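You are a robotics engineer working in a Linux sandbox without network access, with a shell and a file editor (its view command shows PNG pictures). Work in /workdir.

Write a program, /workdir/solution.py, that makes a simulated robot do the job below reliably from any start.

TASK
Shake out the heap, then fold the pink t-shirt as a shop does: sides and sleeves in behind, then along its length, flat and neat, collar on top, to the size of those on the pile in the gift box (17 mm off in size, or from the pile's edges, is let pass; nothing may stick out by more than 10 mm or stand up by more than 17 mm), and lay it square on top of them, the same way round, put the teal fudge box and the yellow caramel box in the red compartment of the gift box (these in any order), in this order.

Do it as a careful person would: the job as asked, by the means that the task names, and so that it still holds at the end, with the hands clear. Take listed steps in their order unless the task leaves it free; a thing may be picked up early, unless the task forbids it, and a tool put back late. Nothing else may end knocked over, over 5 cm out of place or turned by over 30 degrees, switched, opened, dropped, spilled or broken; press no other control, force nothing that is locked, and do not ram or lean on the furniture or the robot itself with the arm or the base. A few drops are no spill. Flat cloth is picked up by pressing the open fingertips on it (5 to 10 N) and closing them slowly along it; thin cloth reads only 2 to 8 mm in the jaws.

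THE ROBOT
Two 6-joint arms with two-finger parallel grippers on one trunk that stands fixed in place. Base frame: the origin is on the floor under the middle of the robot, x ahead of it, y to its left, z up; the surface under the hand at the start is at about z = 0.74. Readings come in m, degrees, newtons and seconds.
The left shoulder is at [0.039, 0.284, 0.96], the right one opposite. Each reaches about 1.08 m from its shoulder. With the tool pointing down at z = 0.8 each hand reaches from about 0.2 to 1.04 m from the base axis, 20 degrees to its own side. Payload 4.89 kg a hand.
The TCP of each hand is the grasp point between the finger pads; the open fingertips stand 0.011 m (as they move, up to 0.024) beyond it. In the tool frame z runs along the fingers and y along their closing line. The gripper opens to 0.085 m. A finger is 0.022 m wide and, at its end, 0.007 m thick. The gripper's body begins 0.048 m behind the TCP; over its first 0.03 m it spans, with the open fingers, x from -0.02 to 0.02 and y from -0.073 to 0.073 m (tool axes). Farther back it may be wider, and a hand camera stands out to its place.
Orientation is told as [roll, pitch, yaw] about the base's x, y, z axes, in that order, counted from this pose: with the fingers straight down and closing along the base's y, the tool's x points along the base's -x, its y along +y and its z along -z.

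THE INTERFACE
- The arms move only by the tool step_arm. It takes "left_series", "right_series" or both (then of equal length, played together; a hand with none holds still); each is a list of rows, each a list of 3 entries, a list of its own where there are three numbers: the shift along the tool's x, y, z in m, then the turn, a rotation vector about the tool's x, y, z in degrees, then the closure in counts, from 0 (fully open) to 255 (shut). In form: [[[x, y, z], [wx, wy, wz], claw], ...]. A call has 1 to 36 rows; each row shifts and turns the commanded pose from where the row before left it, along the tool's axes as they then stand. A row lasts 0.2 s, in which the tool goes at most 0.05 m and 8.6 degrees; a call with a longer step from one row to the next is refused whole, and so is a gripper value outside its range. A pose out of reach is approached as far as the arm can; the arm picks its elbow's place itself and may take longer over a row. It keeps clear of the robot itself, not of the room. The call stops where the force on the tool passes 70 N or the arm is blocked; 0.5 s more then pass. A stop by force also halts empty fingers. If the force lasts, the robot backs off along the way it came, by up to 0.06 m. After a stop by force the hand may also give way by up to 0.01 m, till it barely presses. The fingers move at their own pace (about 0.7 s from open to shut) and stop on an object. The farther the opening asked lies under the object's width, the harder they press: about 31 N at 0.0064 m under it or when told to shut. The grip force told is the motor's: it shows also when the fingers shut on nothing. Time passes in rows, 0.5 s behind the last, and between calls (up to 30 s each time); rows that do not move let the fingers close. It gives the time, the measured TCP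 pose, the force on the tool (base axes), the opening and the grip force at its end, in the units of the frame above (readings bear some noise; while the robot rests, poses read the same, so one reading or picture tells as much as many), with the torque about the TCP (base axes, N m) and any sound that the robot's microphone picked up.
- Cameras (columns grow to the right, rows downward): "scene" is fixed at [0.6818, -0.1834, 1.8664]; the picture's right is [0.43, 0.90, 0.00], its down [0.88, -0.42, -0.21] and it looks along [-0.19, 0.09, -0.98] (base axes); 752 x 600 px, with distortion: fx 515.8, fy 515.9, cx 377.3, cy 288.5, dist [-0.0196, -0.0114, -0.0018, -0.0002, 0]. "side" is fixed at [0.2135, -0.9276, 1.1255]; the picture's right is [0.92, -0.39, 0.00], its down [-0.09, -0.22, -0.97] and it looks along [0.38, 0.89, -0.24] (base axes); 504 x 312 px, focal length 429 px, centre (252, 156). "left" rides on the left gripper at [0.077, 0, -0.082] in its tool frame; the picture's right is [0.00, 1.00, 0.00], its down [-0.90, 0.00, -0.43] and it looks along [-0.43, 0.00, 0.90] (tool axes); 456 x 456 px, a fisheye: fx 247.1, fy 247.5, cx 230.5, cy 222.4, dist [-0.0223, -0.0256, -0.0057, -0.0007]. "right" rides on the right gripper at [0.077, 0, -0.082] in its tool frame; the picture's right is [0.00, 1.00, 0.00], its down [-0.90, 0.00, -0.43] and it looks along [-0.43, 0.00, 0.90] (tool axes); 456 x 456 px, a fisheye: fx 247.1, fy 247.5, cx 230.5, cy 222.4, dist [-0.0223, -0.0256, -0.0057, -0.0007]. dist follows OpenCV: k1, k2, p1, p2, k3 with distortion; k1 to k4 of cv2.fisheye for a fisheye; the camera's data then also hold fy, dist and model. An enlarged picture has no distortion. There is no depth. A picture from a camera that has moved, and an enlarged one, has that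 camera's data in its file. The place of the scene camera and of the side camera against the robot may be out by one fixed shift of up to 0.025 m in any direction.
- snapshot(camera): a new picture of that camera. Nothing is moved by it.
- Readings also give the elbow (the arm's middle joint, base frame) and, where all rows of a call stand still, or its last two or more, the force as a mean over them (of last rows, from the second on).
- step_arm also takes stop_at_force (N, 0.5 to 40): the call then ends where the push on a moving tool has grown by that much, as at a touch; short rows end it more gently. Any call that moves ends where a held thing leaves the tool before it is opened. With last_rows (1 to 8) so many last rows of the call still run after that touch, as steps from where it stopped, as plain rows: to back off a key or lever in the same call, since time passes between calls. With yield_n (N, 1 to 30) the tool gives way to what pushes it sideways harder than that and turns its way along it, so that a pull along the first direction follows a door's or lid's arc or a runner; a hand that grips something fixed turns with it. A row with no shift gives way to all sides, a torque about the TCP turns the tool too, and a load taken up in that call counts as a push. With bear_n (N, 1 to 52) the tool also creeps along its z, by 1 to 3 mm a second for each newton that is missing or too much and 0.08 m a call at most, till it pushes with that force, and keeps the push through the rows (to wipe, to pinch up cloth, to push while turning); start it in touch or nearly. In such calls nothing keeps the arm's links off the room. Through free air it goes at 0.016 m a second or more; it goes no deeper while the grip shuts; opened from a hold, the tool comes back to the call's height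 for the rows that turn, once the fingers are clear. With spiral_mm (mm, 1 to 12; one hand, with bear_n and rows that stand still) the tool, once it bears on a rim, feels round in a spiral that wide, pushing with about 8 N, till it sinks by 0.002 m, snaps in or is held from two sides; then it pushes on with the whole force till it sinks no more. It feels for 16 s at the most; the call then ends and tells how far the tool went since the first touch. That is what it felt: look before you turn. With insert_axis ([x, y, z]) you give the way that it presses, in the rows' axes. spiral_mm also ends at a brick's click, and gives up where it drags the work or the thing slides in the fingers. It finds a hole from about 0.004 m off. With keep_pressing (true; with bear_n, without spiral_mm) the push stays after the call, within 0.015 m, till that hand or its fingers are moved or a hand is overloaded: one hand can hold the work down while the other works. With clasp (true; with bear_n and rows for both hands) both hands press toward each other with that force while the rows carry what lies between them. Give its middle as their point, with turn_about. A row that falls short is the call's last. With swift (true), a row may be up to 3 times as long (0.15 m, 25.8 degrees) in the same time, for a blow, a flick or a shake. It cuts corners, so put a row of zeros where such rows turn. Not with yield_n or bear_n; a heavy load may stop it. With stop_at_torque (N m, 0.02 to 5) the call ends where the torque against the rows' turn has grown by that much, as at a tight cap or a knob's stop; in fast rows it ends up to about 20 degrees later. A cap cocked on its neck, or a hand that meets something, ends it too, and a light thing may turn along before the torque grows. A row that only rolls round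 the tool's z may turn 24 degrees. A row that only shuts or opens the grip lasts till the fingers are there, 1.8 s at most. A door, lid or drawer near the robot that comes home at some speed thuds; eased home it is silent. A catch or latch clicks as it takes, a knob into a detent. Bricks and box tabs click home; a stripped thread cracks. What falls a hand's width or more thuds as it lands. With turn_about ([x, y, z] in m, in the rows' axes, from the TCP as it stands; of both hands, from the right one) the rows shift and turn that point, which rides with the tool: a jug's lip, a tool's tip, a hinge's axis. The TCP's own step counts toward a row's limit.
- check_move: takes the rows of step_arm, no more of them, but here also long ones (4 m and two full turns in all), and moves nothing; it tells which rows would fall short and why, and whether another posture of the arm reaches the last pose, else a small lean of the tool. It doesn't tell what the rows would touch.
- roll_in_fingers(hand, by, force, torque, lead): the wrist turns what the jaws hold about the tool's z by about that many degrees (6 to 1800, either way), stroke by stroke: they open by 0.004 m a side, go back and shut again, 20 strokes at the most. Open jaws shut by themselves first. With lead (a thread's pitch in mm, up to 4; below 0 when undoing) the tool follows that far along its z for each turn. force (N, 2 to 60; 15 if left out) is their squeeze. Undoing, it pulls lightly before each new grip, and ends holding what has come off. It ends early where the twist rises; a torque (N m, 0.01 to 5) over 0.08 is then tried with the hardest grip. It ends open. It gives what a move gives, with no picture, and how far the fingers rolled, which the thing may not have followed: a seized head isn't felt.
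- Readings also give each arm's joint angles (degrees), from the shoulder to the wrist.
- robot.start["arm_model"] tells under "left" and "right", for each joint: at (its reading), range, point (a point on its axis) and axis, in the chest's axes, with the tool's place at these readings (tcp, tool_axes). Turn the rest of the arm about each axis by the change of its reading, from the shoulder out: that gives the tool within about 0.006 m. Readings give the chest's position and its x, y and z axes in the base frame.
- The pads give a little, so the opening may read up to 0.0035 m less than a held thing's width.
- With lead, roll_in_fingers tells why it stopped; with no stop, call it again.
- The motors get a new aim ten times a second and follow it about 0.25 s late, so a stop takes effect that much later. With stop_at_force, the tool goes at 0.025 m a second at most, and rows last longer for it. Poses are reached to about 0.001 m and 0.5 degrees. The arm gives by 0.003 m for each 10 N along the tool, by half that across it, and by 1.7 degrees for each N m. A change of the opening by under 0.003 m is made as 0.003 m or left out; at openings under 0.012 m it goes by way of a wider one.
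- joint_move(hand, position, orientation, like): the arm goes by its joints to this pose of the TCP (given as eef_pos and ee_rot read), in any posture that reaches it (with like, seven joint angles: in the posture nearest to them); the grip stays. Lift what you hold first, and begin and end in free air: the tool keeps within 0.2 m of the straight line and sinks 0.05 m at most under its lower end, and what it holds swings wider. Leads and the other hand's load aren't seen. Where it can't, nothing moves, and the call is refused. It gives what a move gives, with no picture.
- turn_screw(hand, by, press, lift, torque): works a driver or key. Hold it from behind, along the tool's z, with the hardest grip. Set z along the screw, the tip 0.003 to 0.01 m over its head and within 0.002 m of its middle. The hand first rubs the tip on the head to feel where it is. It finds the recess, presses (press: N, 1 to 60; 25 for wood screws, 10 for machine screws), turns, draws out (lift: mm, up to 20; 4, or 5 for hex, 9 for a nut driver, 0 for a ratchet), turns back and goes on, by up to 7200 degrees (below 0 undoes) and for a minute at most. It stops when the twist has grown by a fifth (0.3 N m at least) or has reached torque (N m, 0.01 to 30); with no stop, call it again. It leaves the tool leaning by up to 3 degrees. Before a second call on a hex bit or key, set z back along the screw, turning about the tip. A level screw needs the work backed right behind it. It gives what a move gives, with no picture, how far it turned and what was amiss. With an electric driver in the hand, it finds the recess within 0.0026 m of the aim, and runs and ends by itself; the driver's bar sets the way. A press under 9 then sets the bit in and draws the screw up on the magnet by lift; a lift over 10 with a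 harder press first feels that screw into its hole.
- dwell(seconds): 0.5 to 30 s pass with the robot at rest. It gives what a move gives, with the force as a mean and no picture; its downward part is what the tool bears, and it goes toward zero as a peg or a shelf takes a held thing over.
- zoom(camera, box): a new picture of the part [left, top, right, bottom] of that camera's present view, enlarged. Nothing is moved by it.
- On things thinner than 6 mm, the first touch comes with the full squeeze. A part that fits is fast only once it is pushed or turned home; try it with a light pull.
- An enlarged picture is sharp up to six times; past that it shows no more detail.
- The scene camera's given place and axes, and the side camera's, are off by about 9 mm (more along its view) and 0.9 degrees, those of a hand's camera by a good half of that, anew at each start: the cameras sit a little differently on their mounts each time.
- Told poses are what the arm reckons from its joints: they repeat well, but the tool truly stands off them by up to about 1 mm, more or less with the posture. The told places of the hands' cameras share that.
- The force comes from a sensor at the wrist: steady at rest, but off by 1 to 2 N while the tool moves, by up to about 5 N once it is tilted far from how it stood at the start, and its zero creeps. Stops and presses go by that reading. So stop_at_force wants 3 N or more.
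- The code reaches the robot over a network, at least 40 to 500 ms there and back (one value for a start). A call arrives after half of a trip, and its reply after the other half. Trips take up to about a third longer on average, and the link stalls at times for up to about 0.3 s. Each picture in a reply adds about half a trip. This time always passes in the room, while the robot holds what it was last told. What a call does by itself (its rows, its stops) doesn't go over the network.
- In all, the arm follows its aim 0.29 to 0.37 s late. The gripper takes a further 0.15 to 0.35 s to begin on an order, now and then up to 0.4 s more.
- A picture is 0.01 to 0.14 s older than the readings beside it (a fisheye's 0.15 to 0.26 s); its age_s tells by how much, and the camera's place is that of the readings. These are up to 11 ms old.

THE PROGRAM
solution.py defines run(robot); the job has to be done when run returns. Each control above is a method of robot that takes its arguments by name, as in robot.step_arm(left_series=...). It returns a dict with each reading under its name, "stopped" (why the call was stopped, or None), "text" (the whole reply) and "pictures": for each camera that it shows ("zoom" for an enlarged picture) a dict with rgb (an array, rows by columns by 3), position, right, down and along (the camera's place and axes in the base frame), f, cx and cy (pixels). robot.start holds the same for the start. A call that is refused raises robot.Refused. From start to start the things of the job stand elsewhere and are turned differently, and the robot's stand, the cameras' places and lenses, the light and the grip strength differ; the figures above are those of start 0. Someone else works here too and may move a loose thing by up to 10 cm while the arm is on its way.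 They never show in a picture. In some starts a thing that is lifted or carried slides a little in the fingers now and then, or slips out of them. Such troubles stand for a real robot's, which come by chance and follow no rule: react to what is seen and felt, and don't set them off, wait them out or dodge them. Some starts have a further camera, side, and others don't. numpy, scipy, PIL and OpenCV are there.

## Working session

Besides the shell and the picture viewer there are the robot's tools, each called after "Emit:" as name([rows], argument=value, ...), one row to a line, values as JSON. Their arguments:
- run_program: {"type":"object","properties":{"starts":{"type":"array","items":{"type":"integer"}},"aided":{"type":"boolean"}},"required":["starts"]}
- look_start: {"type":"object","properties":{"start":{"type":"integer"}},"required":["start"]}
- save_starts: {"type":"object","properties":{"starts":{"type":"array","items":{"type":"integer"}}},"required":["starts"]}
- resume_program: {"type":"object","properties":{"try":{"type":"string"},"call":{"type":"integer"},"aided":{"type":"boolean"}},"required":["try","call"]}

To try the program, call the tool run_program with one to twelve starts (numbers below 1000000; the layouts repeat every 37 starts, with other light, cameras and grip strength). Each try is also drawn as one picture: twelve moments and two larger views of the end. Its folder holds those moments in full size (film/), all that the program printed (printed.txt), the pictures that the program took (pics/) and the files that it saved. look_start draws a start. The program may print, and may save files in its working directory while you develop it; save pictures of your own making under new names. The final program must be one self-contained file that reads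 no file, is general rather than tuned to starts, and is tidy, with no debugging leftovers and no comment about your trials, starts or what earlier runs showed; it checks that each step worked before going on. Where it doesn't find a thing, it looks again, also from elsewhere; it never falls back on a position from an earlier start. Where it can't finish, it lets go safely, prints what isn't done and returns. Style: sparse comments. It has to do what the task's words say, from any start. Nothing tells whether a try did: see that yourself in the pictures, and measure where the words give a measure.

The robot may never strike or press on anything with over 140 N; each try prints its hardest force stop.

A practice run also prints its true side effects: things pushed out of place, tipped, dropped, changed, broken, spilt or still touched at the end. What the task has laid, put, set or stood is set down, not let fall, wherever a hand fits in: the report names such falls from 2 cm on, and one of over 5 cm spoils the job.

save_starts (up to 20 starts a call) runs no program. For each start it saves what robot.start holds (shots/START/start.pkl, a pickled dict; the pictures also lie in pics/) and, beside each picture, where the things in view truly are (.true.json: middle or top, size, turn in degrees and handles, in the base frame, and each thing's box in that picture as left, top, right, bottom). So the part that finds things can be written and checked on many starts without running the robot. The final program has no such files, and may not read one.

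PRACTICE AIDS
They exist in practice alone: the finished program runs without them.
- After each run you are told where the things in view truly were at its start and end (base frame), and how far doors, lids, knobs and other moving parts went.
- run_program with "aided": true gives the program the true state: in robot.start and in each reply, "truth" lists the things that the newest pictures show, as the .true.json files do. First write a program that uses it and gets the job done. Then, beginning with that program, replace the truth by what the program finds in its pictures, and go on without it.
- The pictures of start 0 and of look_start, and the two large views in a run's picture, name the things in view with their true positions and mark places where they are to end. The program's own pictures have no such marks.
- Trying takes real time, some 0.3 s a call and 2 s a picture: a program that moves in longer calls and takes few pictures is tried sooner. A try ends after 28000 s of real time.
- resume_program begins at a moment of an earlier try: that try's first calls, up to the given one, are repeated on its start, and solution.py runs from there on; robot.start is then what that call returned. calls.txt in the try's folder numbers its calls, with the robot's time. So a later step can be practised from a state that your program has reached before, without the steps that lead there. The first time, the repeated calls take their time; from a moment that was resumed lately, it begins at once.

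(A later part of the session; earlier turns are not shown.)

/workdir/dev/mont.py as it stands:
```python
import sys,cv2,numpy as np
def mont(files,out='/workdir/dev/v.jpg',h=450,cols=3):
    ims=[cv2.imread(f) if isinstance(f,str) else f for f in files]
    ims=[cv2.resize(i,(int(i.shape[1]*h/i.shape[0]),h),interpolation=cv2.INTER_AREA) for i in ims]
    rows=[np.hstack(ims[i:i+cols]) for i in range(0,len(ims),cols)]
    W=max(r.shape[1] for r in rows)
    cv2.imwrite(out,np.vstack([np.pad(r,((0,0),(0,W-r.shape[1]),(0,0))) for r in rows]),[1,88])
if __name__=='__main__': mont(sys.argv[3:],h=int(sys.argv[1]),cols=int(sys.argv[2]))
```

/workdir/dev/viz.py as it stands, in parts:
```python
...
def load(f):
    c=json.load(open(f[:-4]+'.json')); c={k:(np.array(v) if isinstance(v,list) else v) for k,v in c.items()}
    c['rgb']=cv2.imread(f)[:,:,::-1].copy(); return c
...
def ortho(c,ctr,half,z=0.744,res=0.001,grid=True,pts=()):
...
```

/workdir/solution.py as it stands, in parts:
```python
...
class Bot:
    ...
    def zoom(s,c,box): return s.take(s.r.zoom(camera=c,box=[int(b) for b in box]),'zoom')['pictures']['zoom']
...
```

```bash
cd /workdir; grep -v "^    T\|^left\|^right\|^time\|    left" runs/006_start1/log.txt | cut -c1-220 | awk '/^\[2[6-9]\]|^\[[3-9][0-9]\]/{exit} {print}' | grep -v "stopped in"; grep GAP runs/006_start1/log.txt;  grep "    >" runs/006_start1/log.txt | sort | uniq -c | sort -rn | cut -c1-330 | head
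```

```text
[1] path wall 3 t=3.1 stop=None
     right [0.4406, -0.0748, 0.7805] [0.0, 0.0, 0.0] [0.5, 0.0, -0.1] 0.0852 0.0
     right [0.4414, -0.0738, 0.7505] [0.0, 0.0, 0.0] [0.5, -0.4, 1.6] 0.0852 0.2
[3] grip wall 8 t=7.1 stop=None
     right [0.4414, -0.0737, 0.7505] [0.0, 0.0, 0.0] [0.0, -0.7, 3.5] 0.0852 0.2
[4] path wall 10 t=8.6 stop=None
     right [0.4413, -0.0749, 0.7789] [0.0, 0.0, 0.0] [0.6, 0.3, -0.3] 0.0647 0.1
     right [0.441, -0.075, 0.7575] [0.0, 0.0, 0.0] [0.7, 0.5, 1.2] 0.0647 0.4
[6] grip wall 15 t=12.3 stop=None
     right [0.441, -0.0749, 0.7574] [0.0, 0.0, 0.0] [-0.4, -0.1, 5.5] 0.0653 0.0
[7] path wall 16 t=13.8 stop=None
     right [0.4415, -0.0739, 0.7784] [0.0, 0.0, 0.0] [0.5, 0.3, -0.5] 0.048 0.0
     right [0.4415, -0.0738, 0.7611] [0.0, 0.0, 0.0] [1.0, 0.0, 0.9] 0.048 0.0
[9] grip wall 21 t=17.4 stop=None
     right [0.4415, -0.0738, 0.761] [0.0, 0.0, 0.0] [-0.1, -0.6, 5.3] 0.0484 0.6
[10] path wall 23 t=19.0 stop=None
     right [0.4408, -0.0749, 0.7781] [0.0, 0.0, 0.0] [0.7, -0.2, -0.4] 0.0352 0.0
     right [0.4416, -0.074, 0.7627] [0.0, 0.0, 0.0] [0.4, -0.2, 1.3] 0.0352 0.0
[12] grip wall 27 t=22.4 stop=None
     right [0.4415, -0.074, 0.7627] [0.0, 0.0, 0.0] [-0.4, -0.8, 5.5] 0.0356 0.0
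[13] path wall 31 t=24.8 stop=None
     right [0.4412, -0.0743, 0.7783] [0.0, 0.0, 0.0] [0.1, 0.3, -0.6] 0.0212 0.1
     right [0.4414, -0.0747, 0.7639] [0.0, 0.0, 0.0] [0.4, 0.1, 0.4] 0.0212 0.1
[15] grip wall 37 t=28.3 stop=None
     right [0.4414, -0.0746, 0.7639] [0.0, 0.0, 0.0] [-0.9, -0.6, 5.4] 0.0212 0.1
[16] path wall 40 t=30.5 stop=None
     right [0.4413, -0.0743, 0.7782] [0.0, 0.0, 0.0] [0.5, 0.0, -0.4] 0.0 21.5
     right [0.4412, -0.0743, 0.7635] [0.0, 0.0, 0.0] [0.6, 0.2, 0.4] 0.0 21.9
[18] grip wall 46 t=34.0 stop=None
     right [0.4411, -0.0743, 0.7635] [0.0, 0.0, 0.0] [-0.3, -0.2, 3.2] 0.0 21.6
[19] path wall 48 t=35.8 stop=None
     right [0.441, -0.0744, 0.7788] [0.0, 0.0, 0.0] [0.1, -0.2, -0.7] 0.0416 0.0
[20] path wall 50 t=36.8 stop=None
     right [0.4421, -0.0747, 0.7695] [0.0, 0.0, 0.0] [0.0, 0.1, 0.1] 0.0416 0.1
[21] grip wall 52 t=38.5 stop=None
     right [0.4416, -0.0746, 0.7673] [0.0, 0.0, 0.0] [0.1, 0.3, 0.2] 0.0 21.6
[22] path wall 55 t=40.3 stop=None
     right [0.4415, -0.074, 0.7797] [0.1, -0.1, 0.0] [0.5, 0.3, -0.2] 0.0412 0.1
[23] path wall 56 t=41.3 stop=None
     right [0.4411, -0.0749, 0.7691] [0.0, 0.0, 0.0] [0.1, 0.1, -0.1] 0.0412 0.0
[24] grip wall 60 t=44.0 stop=None
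     right [0.4414, -0.0746, 0.7637] [0.0, 0.0, 0.0] [-0.1, 0.1, 1.7] 0.0 19.7
[25] path wall 64 t=45.8 stop=None
     right [0.4408, -0.0743, 0.7795] [0.1, -0.1, 0.0] [0.5, 0.4, -0.3] 0.0416 0.1
GAP 0 0 [-0.1  1.   0. ] 0.13778537658256773
GAP 0 0 [1.  0.1 0. ] 0.14517926849244012
GAP 90 -90 [-0.1  1.   0. ] 0.15303270892198176
GAP 90 -90 [1.  0.1 0. ] 0.14710251527421275
GAP -90 90 [-0.1  1.   0. ] 0.16386711079408214
GAP -90 90 [1.  0.1 0. ] 0.16665116261220622
GAP 90 90 [-0.1  1.   0. ] 0.12223334242341571
GAP 90 90 [1.  0.1 0. ] 0.1461252202735722
     17      > stops so far: 3, the hardest at 84 N
     12      > stops so far: 2, the hardest at 84 N
     11      > taken
     10      > 0.78 times; it has an f, cx and cy of its own
      6      > stops so far: 1, the hardest at 84 N
      5      > stopped in row 1 (right hand): the force on the tool changed by as much as was asked; the commanded pose now lies on the row's line, as far along as the tool got
      3      > left hand out of reach, approached as far as the arm can: row 1 (row 1: joint 6 at its end (1 is at the shoulder); short by 0.005 m and 8.0 degrees)
      2      > left hand out of reach, approached as far as the arm can: row 9 (row 9: the arm would meet the other arm; short by 0.008 m and 0.0 degrees)
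      1      > stopped in row 2 (right hand): the force on the tool changed by as much as was asked; the commanded pose now lies on the row's line, as far along as the tool got
      1      > stopped in row 13 (right hand): the force on the tool passed its limit at 79 N (the readings are from after the stop) (hand on the other arm); the commanded pose is now the measured one
```

```bash
cd /workdir; for s in 1 4; do grep -A2 "passed its limit" runs/006_start$s/log.txt | grep -A2 "^\[" | cut -c1-190; done; grep -A2 "combo" runs/006_start1/log.txt; grep GAP runs/006_start4/log.txt; ls runs/006_start1/pics/*.png | tr '\n' ' '; python3 dev/mont.py 380 5 $(ls runs/006_start1/pics/*.png | grep -v /000 | head -10 | grep zoom) runs/006_start1/film/04* runs/006_start1/film/05* runs/006_start1/film/06* $(ls runs/006_start1/pics/*.png | tail -1)
```

```text
[30] path wall 82 t=57.8 stop=stopped in row 13 (left hand): the force on the tool passed its limit at 84 N (the readings are from after the stop) (hand on the other arm); the commanded pose
     left [0.5211, -0.0008, 0.9886] [-5.2, -0.4, 0.0] [-1.0, 18.5, 1.0] 0.0824 0.0
     right [0.5282, -0.1384, 0.9894] [5.2, 0.2, -0.4] [1.0, -18.0, -0.9] 0.082 0.1
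--
[36] path wall 98 t=72.1 stop=stopped in row 13 (right hand): the force on the tool passed its limit at 79 N (the readings are from after the stop) (hand on the other arm); the commanded pos
     left [0.5199, 0.0056, 0.9915] [-0.8, 12.9, 90.4] [1.0, 1.8, -0.2] 0.0852 0.1
     right [0.5314, -0.147, 0.9915] [1.3, 12.3, -89.6] [1.6, -1.4, -0.4] 0.0852 0.0
[30] path wall 77 t=55.8 stop=stopped in row 13 (left hand): the force on the tool passed its limit at 78 N (the readings are from after the stop) (hand on the other arm); the commanded pose
     left [0.5551, -0.1638, 0.9897] [-5.8, 0.0, -0.5] [0.3, 19.8, 1.9] 0.0817 0.1
     right [0.5468, -0.2995, 0.9899] [5.5, -0.3, -1.0] [2.6, -18.4, -1.4] 0.0813 0.1
--
[36] path wall 94 t=69.6 stop=stopped in row 13 (right hand): the force on the tool passed its limit at 85 N (the readings are from after the stop) (hand on the other arm); the commanded pos
     left [0.5515, -0.1674, 1.0119] [0.3, 10.8, 89.5] [5.6, 29.7, -0.6] 0.0851 0.1
     right [0.5469, -0.3147, 0.9955] [1.1, 9.6, -90.6] [-3.6, -29.4, 1.7] 0.0851 0.2
--
[52] path wall 137 t=98.3 stop=stopped in row 3 (left hand): the force on the tool passed its limit at 77 N (the readings are from after the stop) (hand on the other arm); the commanded pose
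     left [0.609, -0.2164, 0.9892] [1.8, -0.5, 87.4] [-6.5, 11.4, 1.2] 0.0851 5.4
     right [0.4785, -0.239, 0.9877] [-2.1, 0.5, 88.6] [8.8, -12.8, -1.6] 0.0851 0.9
[26] combo wall 69 t=49.1 stop=None
     left [0.5486, 0.2659, 1.0811] [0.0, 0.0, 0.0] [-0.1, 0.0, 0.0] 0.0852 0.2
     right [0.4408, -0.0744, 0.7635] [0.0, 0.1, 0.0] [-1.7, -0.9, 5.4] 0.0 19.1
GAP 0 0 [0. 1. 0.] 0.13595374213312408
GAP 0 0 [ 1. -0.  0.] 0.12956284189535208
GAP 90 -90 [0. 1. 0.] 0.14828152278689344
GAP 90 -90 [ 1. -0.  0.] 0.13710674673406847
GAP -90 90 [0. 1. 0.] 0.14731126908692355
GAP -90 90 [ 1. -0.  0.] 0.14902902401881316
GAP 90 90 [0. 1. 0.] 0.11987426746387235
GAP 90 90 [ 1. -0.  0.] 0.13757201750356063
runs/006_start1/pics/000_left.png runs/006_start1/pics/000_right.png runs/006_start1/pics/000_scene.png runs/006_start1/pics/000_side.png runs/006_start1/pics/071_left.png runs/006_start1/pics/072_zoom.png runs/006_start1/pics/075_left.png runs/006_start1/pics/076_zoom.png runs/006_start1/pics/079_left.png runs/006_start1/pics/080_zoom.png runs/006_start1/pics/082_left.png runs/006_start1/pics/083_zoom.png runs/006_start1/pics/086_left.png runs/006_start1/pics/087_zoom.png runs/006_start1/pics/091_right.png runs/006_start1/pics/092_zoom.png runs/006_start1/pics/094_right.png runs/006_start1/pics/095_zoom.png runs/006_start1/pics/098_right.png runs/006_start1/pics/099_zoom.png runs/006_start1/pics/101_right.png runs/006_start1/pics/102_zoom.png runs/006_start1/pics/105_right.png runs/006_start1/pics/106_zoom.png runs/006_start1/pics/108_scene.png runs/006_start1/pics/109_zoom.png runs/006_start1/pics/110_zoom.png 
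```

View /workdir/dev/v.jpg

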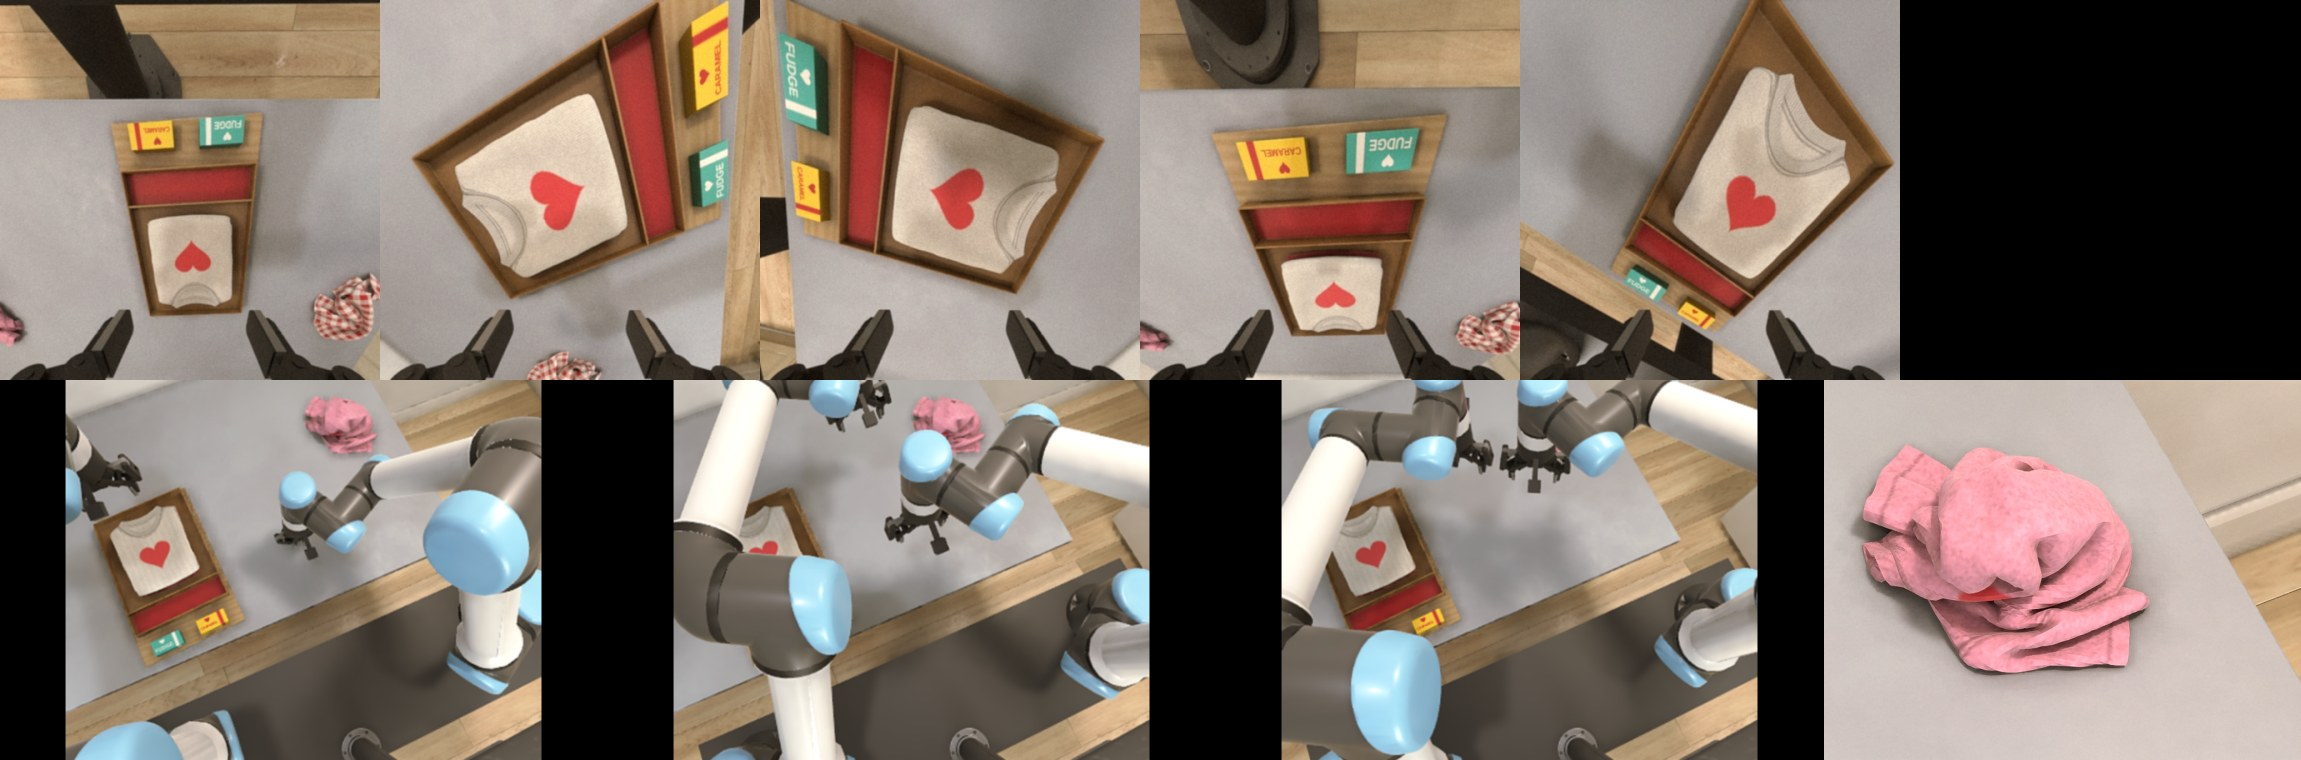

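```bash
cd /workdir; mkdir -p src; cat > src/10_motion.py <<'EOF'
import time

import cv2
import numpy as np
from scipy import ndimage, optimize
from scipy.spatial import cKDTree
from scipy.spatial.transform import Rotation

HANDS = ("left", "right")
UP = np.array([0.0, 0.0, 1.0])
TOOL_DOWN = np.diag([-1.0, 1.0, -1.0])
SHUT = 255
STRETCHED = 0.806


def unit(v):
    v = np.asarray(v, float)
    return v / (np.linalg.norm(v) + 1e-12)


def norm(v):
    return float(np.linalg.norm(v))


def bearing(v):
    return float(np.degrees(np.arctan2(v[1], v[0])))


def heading(deg):
    return np.array([np.cos(np.radians(deg)), np.sin(np.radians(deg))])


def perp(v):
    return np.array([-v[1], v[0]])


def wrap(deg, period=360.0):
    return (deg + period / 2) % period - period / 2


def claw_for(opening):
    return int(np.clip(round(SHUT * (1 - opening / 0.0852)), 0, SHUT))


def tip_length(opening):
    return 0.0239 - 2.5 * max(opening - 0.012, 0.0) ** 2


def orientation(yaw, lean):
    """Tool axes for a yaw and a lean: the way, and by how many degrees, the fingers point off the vertical."""
    tilt = Rotation.from_rotvec([lean[1], -lean[0], 0.0], degrees=True)
    return (tilt * Rotation.from_euler("z", yaw, degrees=True)).as_matrix() @ TOOL_DOWN


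class Pose:
    """A waypoint; what is None stays as it is."""

    def __init__(self, p=None, yaw=None, lean=None, claw=None):
        self.p = None if p is None else np.array(p, float)
        self.lean = None if lean is None else np.array(lean, float)
        self.yaw, self.claw = yaw, claw

    def after(self, other):
        pairs = zip((self.p, self.yaw, self.lean, self.claw), (other.p, other.yaw, other.lean, other.claw))
        return Pose(*(old if new is None else new for new, old in pairs))


class Arms:
    def __init__(self, robot):
        self.robot = robot
        self.now = robot.start
        self.claw = {h: SHUT if self.now[h + "_grasp_force"] > 5 else claw_for(self.opening(h)) for h in HANDS}
        self.base = {"left": np.array([0.06, 0.42, 0.96]), "right": np.array([0.06, -0.42, 0.96])}

    def position(self, hand):
        return np.array(self.now[hand + "_eef_pos"])

    def axes(self, hand):
        return Rotation.from_euler("xyz", self.now[hand + "_ee_rot"], degrees=True).as_matrix() @ TOOL_DOWN

    def force(self, hand):
        return np.array(self.now[hand + "_ft_force"])

    def opening(self, hand):
        return self.now[hand + "_opening"]

    def arm_bearing(self, hand, p):
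        d = p[:2] - self.base[hand][:2]
        offset = np.degrees(np.arcsin(min(1.0, 0.134 / max(norm(d), 1e-6))))
        return bearing(d) + (offset if hand == "left" else -offset)

    def pose(self, hand):
        p, axes = self.position(hand), self.axes(hand)
        lean = unit(axes[:2, 2]) * np.degrees(np.arccos(np.clip(-axes[2, 2], -1, 1)))
        yaw = bearing((orientation(0, lean) @ TOOL_DOWN).T @ -axes[:, 0])
        middle = self.arm_bearing(hand, p - 0.242 * axes[:, 2])
        return Pose(p, middle + wrap(yaw - middle), lean, self.claw[hand])

    def span(self, hand, p, lean):
        """Distance from shoulder to wrist that a pose asks of the arm."""
        along = orientation(0, lean)[:, 2]
        wrist = p - 0.242 * along
        across = np.append(perp(heading(self.arm_bearing(hand, wrist))), 0.0)
        side = 0.134 if hand == "left" else -0.134
        return norm(wrist - self.base[hand] + side * across - 0.1 * unit(np.cross(along, across)))

    def reaching(self, hand, p, lean=(0.0, 0.0)):
        """The lean nearest to the given one with which the arm reaches p."""
        lean = np.array(lean, float)
        if self.span(hand, p, lean) <= STRETCHED:
            return lean
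        far = 80.0 * unit(p[:2] - self.base[hand][:2])
        low, high = 0.0, 1.0
        for _ in range(9):
            mid = (low + high) / 2
            low, high = (low, mid) if self.span(hand, p, lean + mid * (far - lean)) <= STRETCHED else (mid, high)
        return lean + high * (far - lean)

    def rows(self, ways, step, turn):
        at = {h: self.pose(h) for h in ways}
        state = {h: (self.position(h) - self.give(h), self.axes(h)) for h in ways}
        series = {h: [] for h in ways}
        for i in range(max(len(w) for w in ways.values())):
            goal = {h: at[h].after(w[i]) if i < len(w) else at[h] for h, w in ways.items()}
            ends = {h: [self.reaching(h, q.p, q.lean) for q in (at[h], goal[h])] for h in ways}
            count = max(max(norm(goal[h].p - at[h].p) / step,
                            np.hypot(goal[h].yaw - at[h].yaw, norm(ends[h][1] - ends[h][0])) / turn) for h in ways)
            count = max(1, int(np.ceil(count - 1e-6)))
            for k in range(1, count + 1):
                t, targets = k / count, {}
                for h in ways:
                    p = at[h].p + t * (goal[h].p - at[h].p)
                    lean = self.reaching(h, p, ends[h][0] + t * (ends[h][1] - ends[h][0]))
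                    targets[h] = (p, orientation(at[h].yaw + t * (goal[h].yaw - at[h].yaw), lean))
                self.append_rows(series, state, targets, {h: goal[h].claw for h in ways}, max(step, 0.048), max(turn, 8.2))
            at = goal
        return series

    @staticmethod
    def append_rows(series, state, targets, claws, longest, widest):
        turns = {h: Rotation.from_matrix(state[h][1].T @ axes) for h, (_, axes) in targets.items()}
        parts = max(max(norm(p - state[h][0]) / longest, np.degrees(turns[h].magnitude()) / widest)
                    for h, (p, _) in targets.items())
        parts = max(1, int(np.ceil(parts - 0.03)))
        for h, (p, _) in targets.items():
            shift, turn = (p - state[h][0]) / parts, turns[h].as_rotvec(degrees=True) / parts
            for _ in range(parts):
                here, axes = state[h]
                series[h].append([(axes.T @ shift).tolist(), turn.tolist(), int(claws[h])])
                state[h] = (here + shift, axes @ Rotation.from_rotvec(turn, degrees=True).as_matrix())

    def give(self, hand):
        """How far a push from below holds the tool off its commanded place."""
        push = self.force(hand)[2]
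        return UP * 0.0003 * push if push > 3 and self.axes(hand)[2, 2] < -0.8 else np.zeros(3)

    def play(self, series, **options):
        """Runs rows; False where a stop or the reach cut them short."""
        for first in range(0, len(next(iter(series.values()))), 36):
            part = {h: rows[first:first + 36] for h, rows in series.items()}
            self.now = self.robot.step_arm(**{h + "_series": rows for h, rows in part.items()}, **options)
            self.claw.update({h: rows[-1][2] for h, rows in part.items()})
            if self.now["stopped"] or "out of reach" in self.now["text"]:
                return False
        return True

    def go(self, ways, step=0.048, turn=8.0, **options):
        """Leads the hands through their waypoints, in step with each other."""
        ways = {h: w if isinstance(w, list) else [w] for h, w in ways.items()}
        if step > 0.048 or turn > 8.2:
            options["swift"] = True
        return self.play(self.rows(ways, step, turn), **options)

    def work_claws(self, hands, claws, **options):
        return self.play({h: [[[0, 0, 0], [0, 0, 0], c] for c in claws] for h in hands}, **options)
EOF
cat > dev/dbg.py <<'EOF'


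_log=open('log.txt','w')
def LOG(*a):
    _log.write(' '.join(str(x) for x in a)+'\n'); _log.flush()
class Spy:
    def __init__(s,r):
        s.r=r; s.start=r.start; s.Refused=r.Refused; s.n=0; s.t0=time.time(); s.T={}; s.keep(r.start)
    def keep(s,o):
        for t in o.get('truth') or []: s.T[t['name']]=t
    def __getattr__(s,name):
        f=getattr(s.r,name)
        def call(**kw):
            o=f(**kw); s.n+=1; s.keep(o)
            n=max([len(v) for k,v in kw.items() if k.endswith('series')]+[0])
            opt={k:v for k,v in kw.items() if not k.endswith('series')}
            LOG(f"[{s.n}] {name} n={n} {opt} wall {time.time()-s.t0:.0f} t={o.get('time')}")
            for h in HANDS:
                if h+'_series' in kw: LOG('    ',h,o[h+'_eef_pos'],o[h+'_ee_rot'],o[h+'_ft_force'],o[h+'_opening'],o[h+'_grasp_force'])
            for ln in o['text'].split('\n'):
                if ln and not ln.startswith(('left_','right_','time','chest','pictures','left joints allow','right joints allow','truth','taken','stops so far')) and 'f, cx and cy' not in ln: LOG('     >',ln[:200])
            if name=='step_arm' or name=='zoom':
                for t in o.get('truth') or []:
                    if 'pink' in t['name'] and t!=getattr(s,'_l',None): LOG('    T',t['own_corners'],t['neck'],t['lies_open'],t['top_z']); s._l=t
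            return o
        return call
    def th(s,k): return next(v for n,v in s.T.items() if k in n)
def zoom_at(robot,c,p,half):
    d=np.asarray(p)-c['position']; z=d@c['along']; u=np.array([c['cx']+c['f']*(d@c['right'])/z,c['cy']+c['f']*(d@c['down'])/z]); r=half*c['f']/z
    return robot.zoom(camera='scene',box=[int(x) for x in (max(0,u[0]-r),max(0,u[1]-r),min(752,u[0]+r),min(600,u[1]+r))])['pictures']['zoom']
EOF
cat > dev/e5.py <<'EOF'
def run(robot):
    robot=Spy(robot); A=Arms(robot); sc=robot.start['pictures']['scene']
    cp=robot.th('compartment'); T=robot.th('pink')
    var={399274:0,460241:1,454121:0,406260:1,459327:0}[int(round(cp['top'][0]*1000))*1000+int(round(cp['top'][1]*1000))]; LOG('var',var)
    a=cp['yaw']+90; f=np.append(heading(a),0); l=np.append(perp(f),0)
    bc=np.array(cp['top'])+0.104*f; bc[2]=0.74
    W=lambda u,v,z: bc+u*f+v*l+z*UP
    P=lambda xy,z: np.array([xy[0],xy[1],0.74+z])
    def pinch(g,op=0.04):
        ways={}
        for h,(xy,yaw) in g.items():
            lean=A.reaching(h,P(xy,0.03)); ax=orientation(yaw,lean)
            tp=lambda z: P(xy,z+0.011*abs(ax[2,0])+op/2*abs(ax[2,1]))-tip_length(op)*ax[:,2]
            ways[h]=[Pose(tp(0.14),yaw,lean,claw_for(op)),Pose(tp(0.025)),Pose(tp(0.01)),Pose(tp(0.004))]
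        A.go(ways); A.work_claws(list(g),[195,255],bear_n=7)
    cA=np.array(T['own_corners'][2][:2]); cB=np.array(T['own_corners'][3][:2]); ab=bearing(cA-cB)
    dA=heading(ab-38.3+150+180*0); 
    dA=heading(ab-38.3-113); side=heading(ab-38.3+157)
    LOG('dA',dA,side)
    if var==0:
        yaw=wrap(bearing(dA)+180)
        pinch({'right':(cA+0.022*dA+0.012*side,yaw)})
        top=W(0.08,-0.38,0.62); p0=A.position('right')
        A.go({'right':[Pose(p0+0.2*UP),Pose(top,a-90,(0,0))],'left':[Pose(W(-0.05,0.0,0.3)),Pose(W(-0.03,-0.02,0.28),a-80,heading(a-80)*55)]},turn=12,step=0.07)
        A.go({'right':[Pose(top-0.1*UP),Pose(top),Pose(top-0.1*UP),Pose(top),Pose(top-0.1*UP),Pose(top),Pose(),Pose()]},step=0.11)
        robot.snapshot(camera='side'); robot.zoom(camera='left',box=[80,20,380,320])
        A.go({'right':[Pose(W(0.08,-0.25,0.6)),Pose(W(0.07,-0.28,0.48)),Pose(W(0.02,-0.66,0.08)),Pose(W(0.02,-0.72,0.05))],'left':Pose(W(-0.05,0.1,0.3),a,(0,0))})
        zoom_at(robot,sc,W(0.05,-0.47,0),0.3); T=robot.th('pink')
        cB=np.array(T['own_corners'][3][:2]); d=unit(np.array(T['neck'][:2])-cB)
        pinch({'left':(cB+0.022*d,bearing(d))})
        yl,yr=a-90,a-90
    else:
        yaw=wrap(bearing(dA)+90,180)
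        pinch({'right':(cA+0.02*dA+0.06*side,yaw)})
        p0=A.position('right'); q=W(0.2,-0.3,0.03); turn=wrap(a-90-bearing(dA))
        A.go({'right':[Pose(p0+0.03*UP),Pose(q+0.02*UP,yaw+turn,(0,0)),Pose(q),Pose(claw=110),Pose(q+0.15*UP),Pose(W(-0.1,-0.72,0.3),0)]})
        zoom_at(robot,sc,W(0.1,-0.47,0),0.3); T=robot.th('pink')
        cA=np.array(T['own_corners'][2][:2]); cB=np.array(T['own_corners'][3][:2]); c=np.array(T['centre'][:2])
        dA=unit(c-cA); dB=unit(c-cB)
        pinch({'left':(cA+0.022*dA,bearing(dA)),'right':(cB+0.015*dB,bearing(dB))},0.035)
        yl,yr=a-90,a+90
    pl,pr=A.position('left'),A.position('right')
    hold=lambda u,z,s:({'left':Pose(W(u,-0.47+s,z),yl,(0,0)),'right':Pose(W(u,-0.47-s,z),yr,(0,0))})
    seq=lambda *hs:{h:[x[h] for x in hs] for h in HANDS}
    A.go(seq({'left':Pose(pl+0.15*UP),'right':Pose(pr+0.15*UP)},hold(0.08,0.5,0.18)),step=0.06)
    A.go(hold(0.08,0.5,0.27),stop_at_force=3)
    s=norm(A.position('left')-A.position('right'))/2-0.006; LOG('span',2*s)
    robot.snapshot(camera='side')
    A.go(seq(hold(0.08,0.42,s),hold(0.08,0.52,s),hold(0.08,0.42,s),hold(0.08,0.52,s),hold(0.08,0.52,s)),step=0.11)
    robot.snapshot(camera='side')
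    A.go(seq(hold(0.28,0.48,s),hold(0.26,0.38,s),hold(-0.1,0.06,s),hold(-0.17,0.03,s)))
    pl,pr=A.position('left'),A.position('right')
    A.go({'left':[Pose(claw=130),Pose(pl+0.15*UP),Pose([0.4,0.45,1.1],0)],'right':[Pose(claw=130),Pose(pr+0.15*UP),Pose([0.3,-0.7,1.1],0)]},step=0.07,turn=12)
    zoom_at(robot,sc,W(0.03,-0.47,0),0.3)
EOF
cat src/10_motion.py dev/dbg.py dev/e5.py > solution.py
cd dev; python3 -c "
from viz import *; from mont import mont
import json
T=json.load(open('/workdir/shots/0/pics/000_scene.true.json'))['things'][0]; P=T['own_corners']+[T['neck']]
c=load('/workdir/runs/003_start0/pics/001_zoom.png'); c2=load('/workdir/runs/003_start0/pics/004_zoom.png')
mont([ortho(c,T['centre'],0.16,res=0.0005,pts=P),ortho(c2,T['centre'],0.16,res=0.0005,pts=P)],h=640)"
```

```text
(no output)
```

View /workdir/dev/v.jpg

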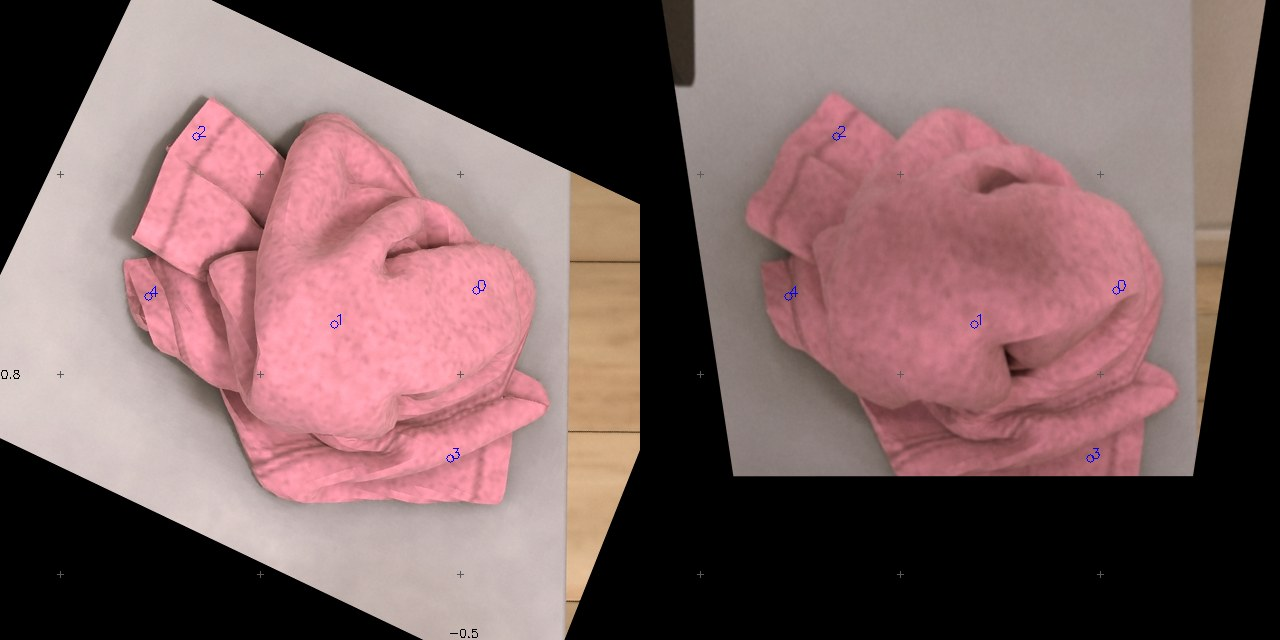

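```bash
cd /workdir; python3 - <<'EOF'
s=open('dev/e5.py').read()
s=s.replace("    dA=heading(ab-38.3+150+180*0); \n","").replace("ab-38.3-113","ab-38.3-120").replace("38.3+157","38.3+152")
s=s.replace("cA+0.022*dA+0.012*side","cA+0.012*dA-0.005*side").replace("cA+0.02*dA+0.06*side","cA+0.012*dA+0.045*side").replace("yaw=wrap(bearing(dA)+90,180)","yaw=wrap(bearing(dA)+180)")
s=s.replace("cB+0.022*d,","cB+0.002*d,").replace("cA+0.022*dA,bearing(dA)","cA+0.002*dA,bearing(dA)").replace("cB+0.015*dB","cB-0.005*dB")
open('dev/e5.py','w').write(s)
EOF
cat src/10_motion.py dev/dbg.py dev/e5.py > solution.py
cat > dev/fake.py <<'EOF'
"""Kinematic stand-in for the robot: checks rows and catches crashes before a real try."""
import pickle,json,numpy as np,sys
from scipy.spatial.transform import Rotation as Rot
D=np.diag([-1.,1.,-1.])
class Fake:
    class Refused(Exception): pass
    def __init__(s,i):
        s.start=pickle.load(open(f'/workdir/shots/{i}/start.pkl','rb'))
        s.start['truth']=json.load(open(f'/workdir/shots/{i}/pics/000_scene.true.json'))['things']
        s.o=dict(s.start); s.t=0
    def step_arm(s,**kw):
        o=dict(s.o); o['text']=''; k=3 if kw.get('swift') else 1
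        for h in ('left','right'):
            rows=kw.get(h+'_series')
            if not rows: continue
            assert len(rows)<=36; n=len(rows)
            p=np.array(o[h+'_eef_pos']); R=Rot.from_euler('xyz',o[h+'_ee_rot'],degrees=True).as_matrix()@D
            for d,w,c in rows:
                assert np.linalg.norm(d)<=0.05*k and np.linalg.norm(w)<=8.6*k,(d,w); assert 0<=c<=255
                p=p+R@d; R=R@Rot.from_rotvec(w,degrees=True).as_matrix()
            o[h+'_eef_pos']=p.round(4).tolist(); o[h+'_ee_rot']=Rot.from_matrix(R@D).as_euler('xyz',degrees=True).round(1).tolist()
            o[h+'_opening']=max(0.004,round(0.0852*(1-c/255),4))
        s.t+=n*0.2+1; o['time']=round(s.t,1); s.o=o; return o
    def snapshot(s,camera): return {'text':'','pictures':{camera:s.start['pictures'][camera]}}
    def zoom(s,camera,box): return {'text':'','pictures':{'zoom':s.start['pictures'][camera]}}
    def dwell(s,seconds): return s.o
if __name__=='__main__':
    g={}; exec(open('/workdir/solution.py').read(),g)
    for i in sys.argv[1:]: g['run'](Fake(int(i)))
EOF
cd /tmp && python3 /workdir/dev/fake.py 1 3 && grep -v "  T" log.txt | cut -c1-150 | head -32
```

```text
var 0
dA [-0.75950872 -0.65049712] [-0.67660733  0.73634402]
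[1] step_arm n=4 {} wall 0 t=1.8
     right [0.578, -0.2133, 1.0448] [0.0, 0.0, -0.0] [0.0, 0.0, 0.0] 0.0852 0.0
[2] step_arm n=2 {'bear_n': 7} wall 0 t=3.2
     right [0.578, -0.2133, 1.0448] [0.0, 0.0, 0.0] [0.0, 0.0, 0.0] 0.004 0.0
[3] step_arm n=2 {'swift': True} wall 0 t=4.6
     left [0.5488, 0.266, 1.081] [0.0, 0.0, -0.0] [0.0, 0.0, 0.0] 0.0852 0.1
     right [0.578, -0.2133, 1.0448] [0.0, 0.0, -0.0] [0.0, 0.0, 0.0] 0.004 0.0
[4] step_arm n=8 {'swift': True} wall 0 t=7.2
     right [0.578, -0.2133, 1.0448] [0.0, 0.0, -0.0] [0.0, 0.0, 0.0] 0.004 0.0
[5] snapshot n=0 {'camera': 'side'} wall 0 t=None
[6] zoom n=0 {'camera': 'left', 'box': [80, 20, 380, 320]} wall 0 t=None
[7] step_arm n=4 {} wall 0 t=9.0
     left [0.5488, 0.266, 1.081] [0.0, 0.0, -0.0] [0.0, 0.0, 0.0] 0.0852 0.1
     right [0.578, -0.2133, 1.0448] [0.0, 0.0, -0.0] [0.0, 0.0, 0.0] 0.004 0.0
[8] zoom n=0 {'camera': 'scene', 'box': [250, 1, 583, 334]} wall 0 t=None
[9] step_arm n=4 {} wall 0 t=10.8
     left [0.5488, 0.266, 1.081] [0.0, 0.0, -0.0] [0.0, 0.0, 0.0] 0.0852 0.1
[10] step_arm n=2 {'bear_n': 7} wall 0 t=12.2
     left [0.5488, 0.266, 1.081] [0.0, 0.0, 0.0] [0.0, 0.0, 0.0] 0.004 0.1
[11] step_arm n=2 {'swift': True} wall 0 t=13.6
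     left [0.5488, 0.266, 1.081] [0.0, 0.0, -0.0] [0.0, 0.0, 0.0] 0.004 0.1
     right [0.578, -0.2133, 1.0448] [0.0, 0.0, -0.0] [0.0, 0.0, 0.0] 0.004 0.0
[12] step_arm n=1 {'stop_at_force': 3} wall 0 t=14.8
     left [0.5488, 0.266, 1.081] [0.0, 0.0, -0.0] [0.0, 0.0, 0.0] 0.004 0.1
     right [0.578, -0.2133, 1.0448] [0.0, 0.0, -0.0] [0.0, 0.0, 0.0] 0.004 0.0
span 0.4695512122298105
[13] snapshot n=0 {'camera': 'side'} wall 0 t=None
[14] step_arm n=5 {'swift': True} wall 0 t=16.8
     left [0.5488, 0.266, 1.081] [0.0, 0.0, -0.0] [0.0, 0.0, 0.0] 0.004 0.1
     right [0.578, -0.2133, 1.0448] [0.0, 0.0, -0.0] [0.0, 0.0, 0.0] 0.004 0.0
```

```bash
cd /workdir; sed -i 's/at\[h\].after(w\[i\])/w[i].after(at[h])/' src/10_motion.py; cat src/10_motion.py dev/dbg.py dev/e5.py > solution.py; cd /tmp && python3 /workdir/dev/fake.py 3 1 && grep -v "  T" log.txt | cut -c1-110 | head -40
```

```text
var 1
dA [-0.58566867 -0.81055056] [-0.83049633  0.55702409]
[1] step_arm n=13 {} wall 0 t=3.6
     right [0.7966, -0.3327, 0.7659] [0.0, 0.0, 54.1] [0.0, 0.0, 0.0] 0.0401 0.0
[2] step_arm n=2 {'bear_n': 7} wall 0 t=5.0
     right [0.7966, -0.3327, 0.7659] [0.0, 0.0, 54.1] [0.0, 0.0, 0.0] 0.004 0.0
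[3] step_arm n=27 {} wall 0 t=11.4
     right [0.5766, -0.4695, 1.04] [0.0, 0.0, -0.0] [0.0, 0.0, 0.0] 0.0484 0.0
[4] zoom n=0 {'camera': 'scene', 'box': [307, 283, 569, 545]} wall 0 t=None
[5] step_arm n=27 {} wall 0 t=17.8
     left [0.8234, -0.3333, 0.7676] [79.5, 16.9, -137.7] [0.0, 0.0, 0.0] 0.0351 0.1
     right [0.664, -0.461, 0.7666] [0.0, 0.0, 37.3] [0.0, 0.0, 0.0] 0.0351 0.0
[6] step_arm n=2 {'bear_n': 7} wall 0 t=19.2
     left [0.8234, -0.3333, 0.7676] [79.5, 16.9, -137.7] [0.0, 0.0, 0.0] 0.004 0.1
     right [0.664, -0.461, 0.7666] [0.0, 0.0, 37.3] [0.0, 0.0, 0.0] 0.004 0.0
[7] step_arm n=16 {'swift': True} wall 0 t=23.4
     left [0.6871, -0.0166, 1.24] [4.9, -4.6, -81.2] [0.0, 0.0, 0.0] 0.004 0.1
     right [0.7434, -0.3722, 1.24] [0.0, 0.0, 99.0] [0.0, 0.0, 0.0] 0.004 0.0
[8] step_arm n=2 {'stop_at_force': 3} wall 0 t=24.8
     left [0.673, 0.0722, 1.24] [0.0, 0.0, -81.0] [0.0, 0.0, 0.0] 0.004 0.1
     right [0.7575, -0.4611, 1.24] [0.0, 0.0, 99.0] [0.0, 0.0, 0.0] 0.004 0.0
span 0.527952905353791
[9] snapshot n=0 {'camera': 'side'} wall 0 t=None
[10] step_arm n=5 {'swift': True} wall 0 t=26.8
     left [0.674, 0.0663, 1.26] [0.0, 0.0, -81.0] [0.0, 0.0, 0.0] 0.004 0.1
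     right [0.7566, -0.4552, 1.26] [0.0, 0.0, 99.0] [0.0, 0.0, 0.0] 0.004 0.0
[11] snapshot n=0 {'camera': 'side'} wall 0 t=None
[12] step_arm n=21 {} wall 0 t=32.0
     left [0.427, 0.0272, 0.77] [0.0, 0.0, -81.0] [0.0, 0.0, 0.0] 0.004 0.1
     right [0.5096, -0.4943, 0.77] [0.0, 0.0, 99.0] [0.0, 0.0, 0.0] 0.004 0.0
[13] step_arm n=13 {'swift': True} wall 0 t=35.6
     left [0.4, 0.45, 1.1] [0.0, 0.0, 0.0] [0.0, 0.0, 0.0] 0.0418 0.1
     right [0.3, -0.7, 1.1] [0.0, 0.0, -0.0] [0.0, 0.0, 0.0] 0.0418 0.0
[14] zoom n=0 {'camera': 'scene', 'box': [283, 265, 543, 525]} wall 0 t=None
var 0
dA [-0.75950872 -0.65049712] [-0.67660733  0.73634402]
[1] step_arm n=12 {} wall 0 t=3.4
     right [0.8273, -0.3185, 0.7659] [0.0, 0.0, 40.6] [0.0, 0.0, 0.0] 0.0401 0.0
[2] step_arm n=2 {'bear_n': 7} wall 0 t=4.8
     right [0.8273, -0.3185, 0.7659] [0.0, 0.0, 40.6] [0.0, 0.0, 0.0] 0.004 0.0
```

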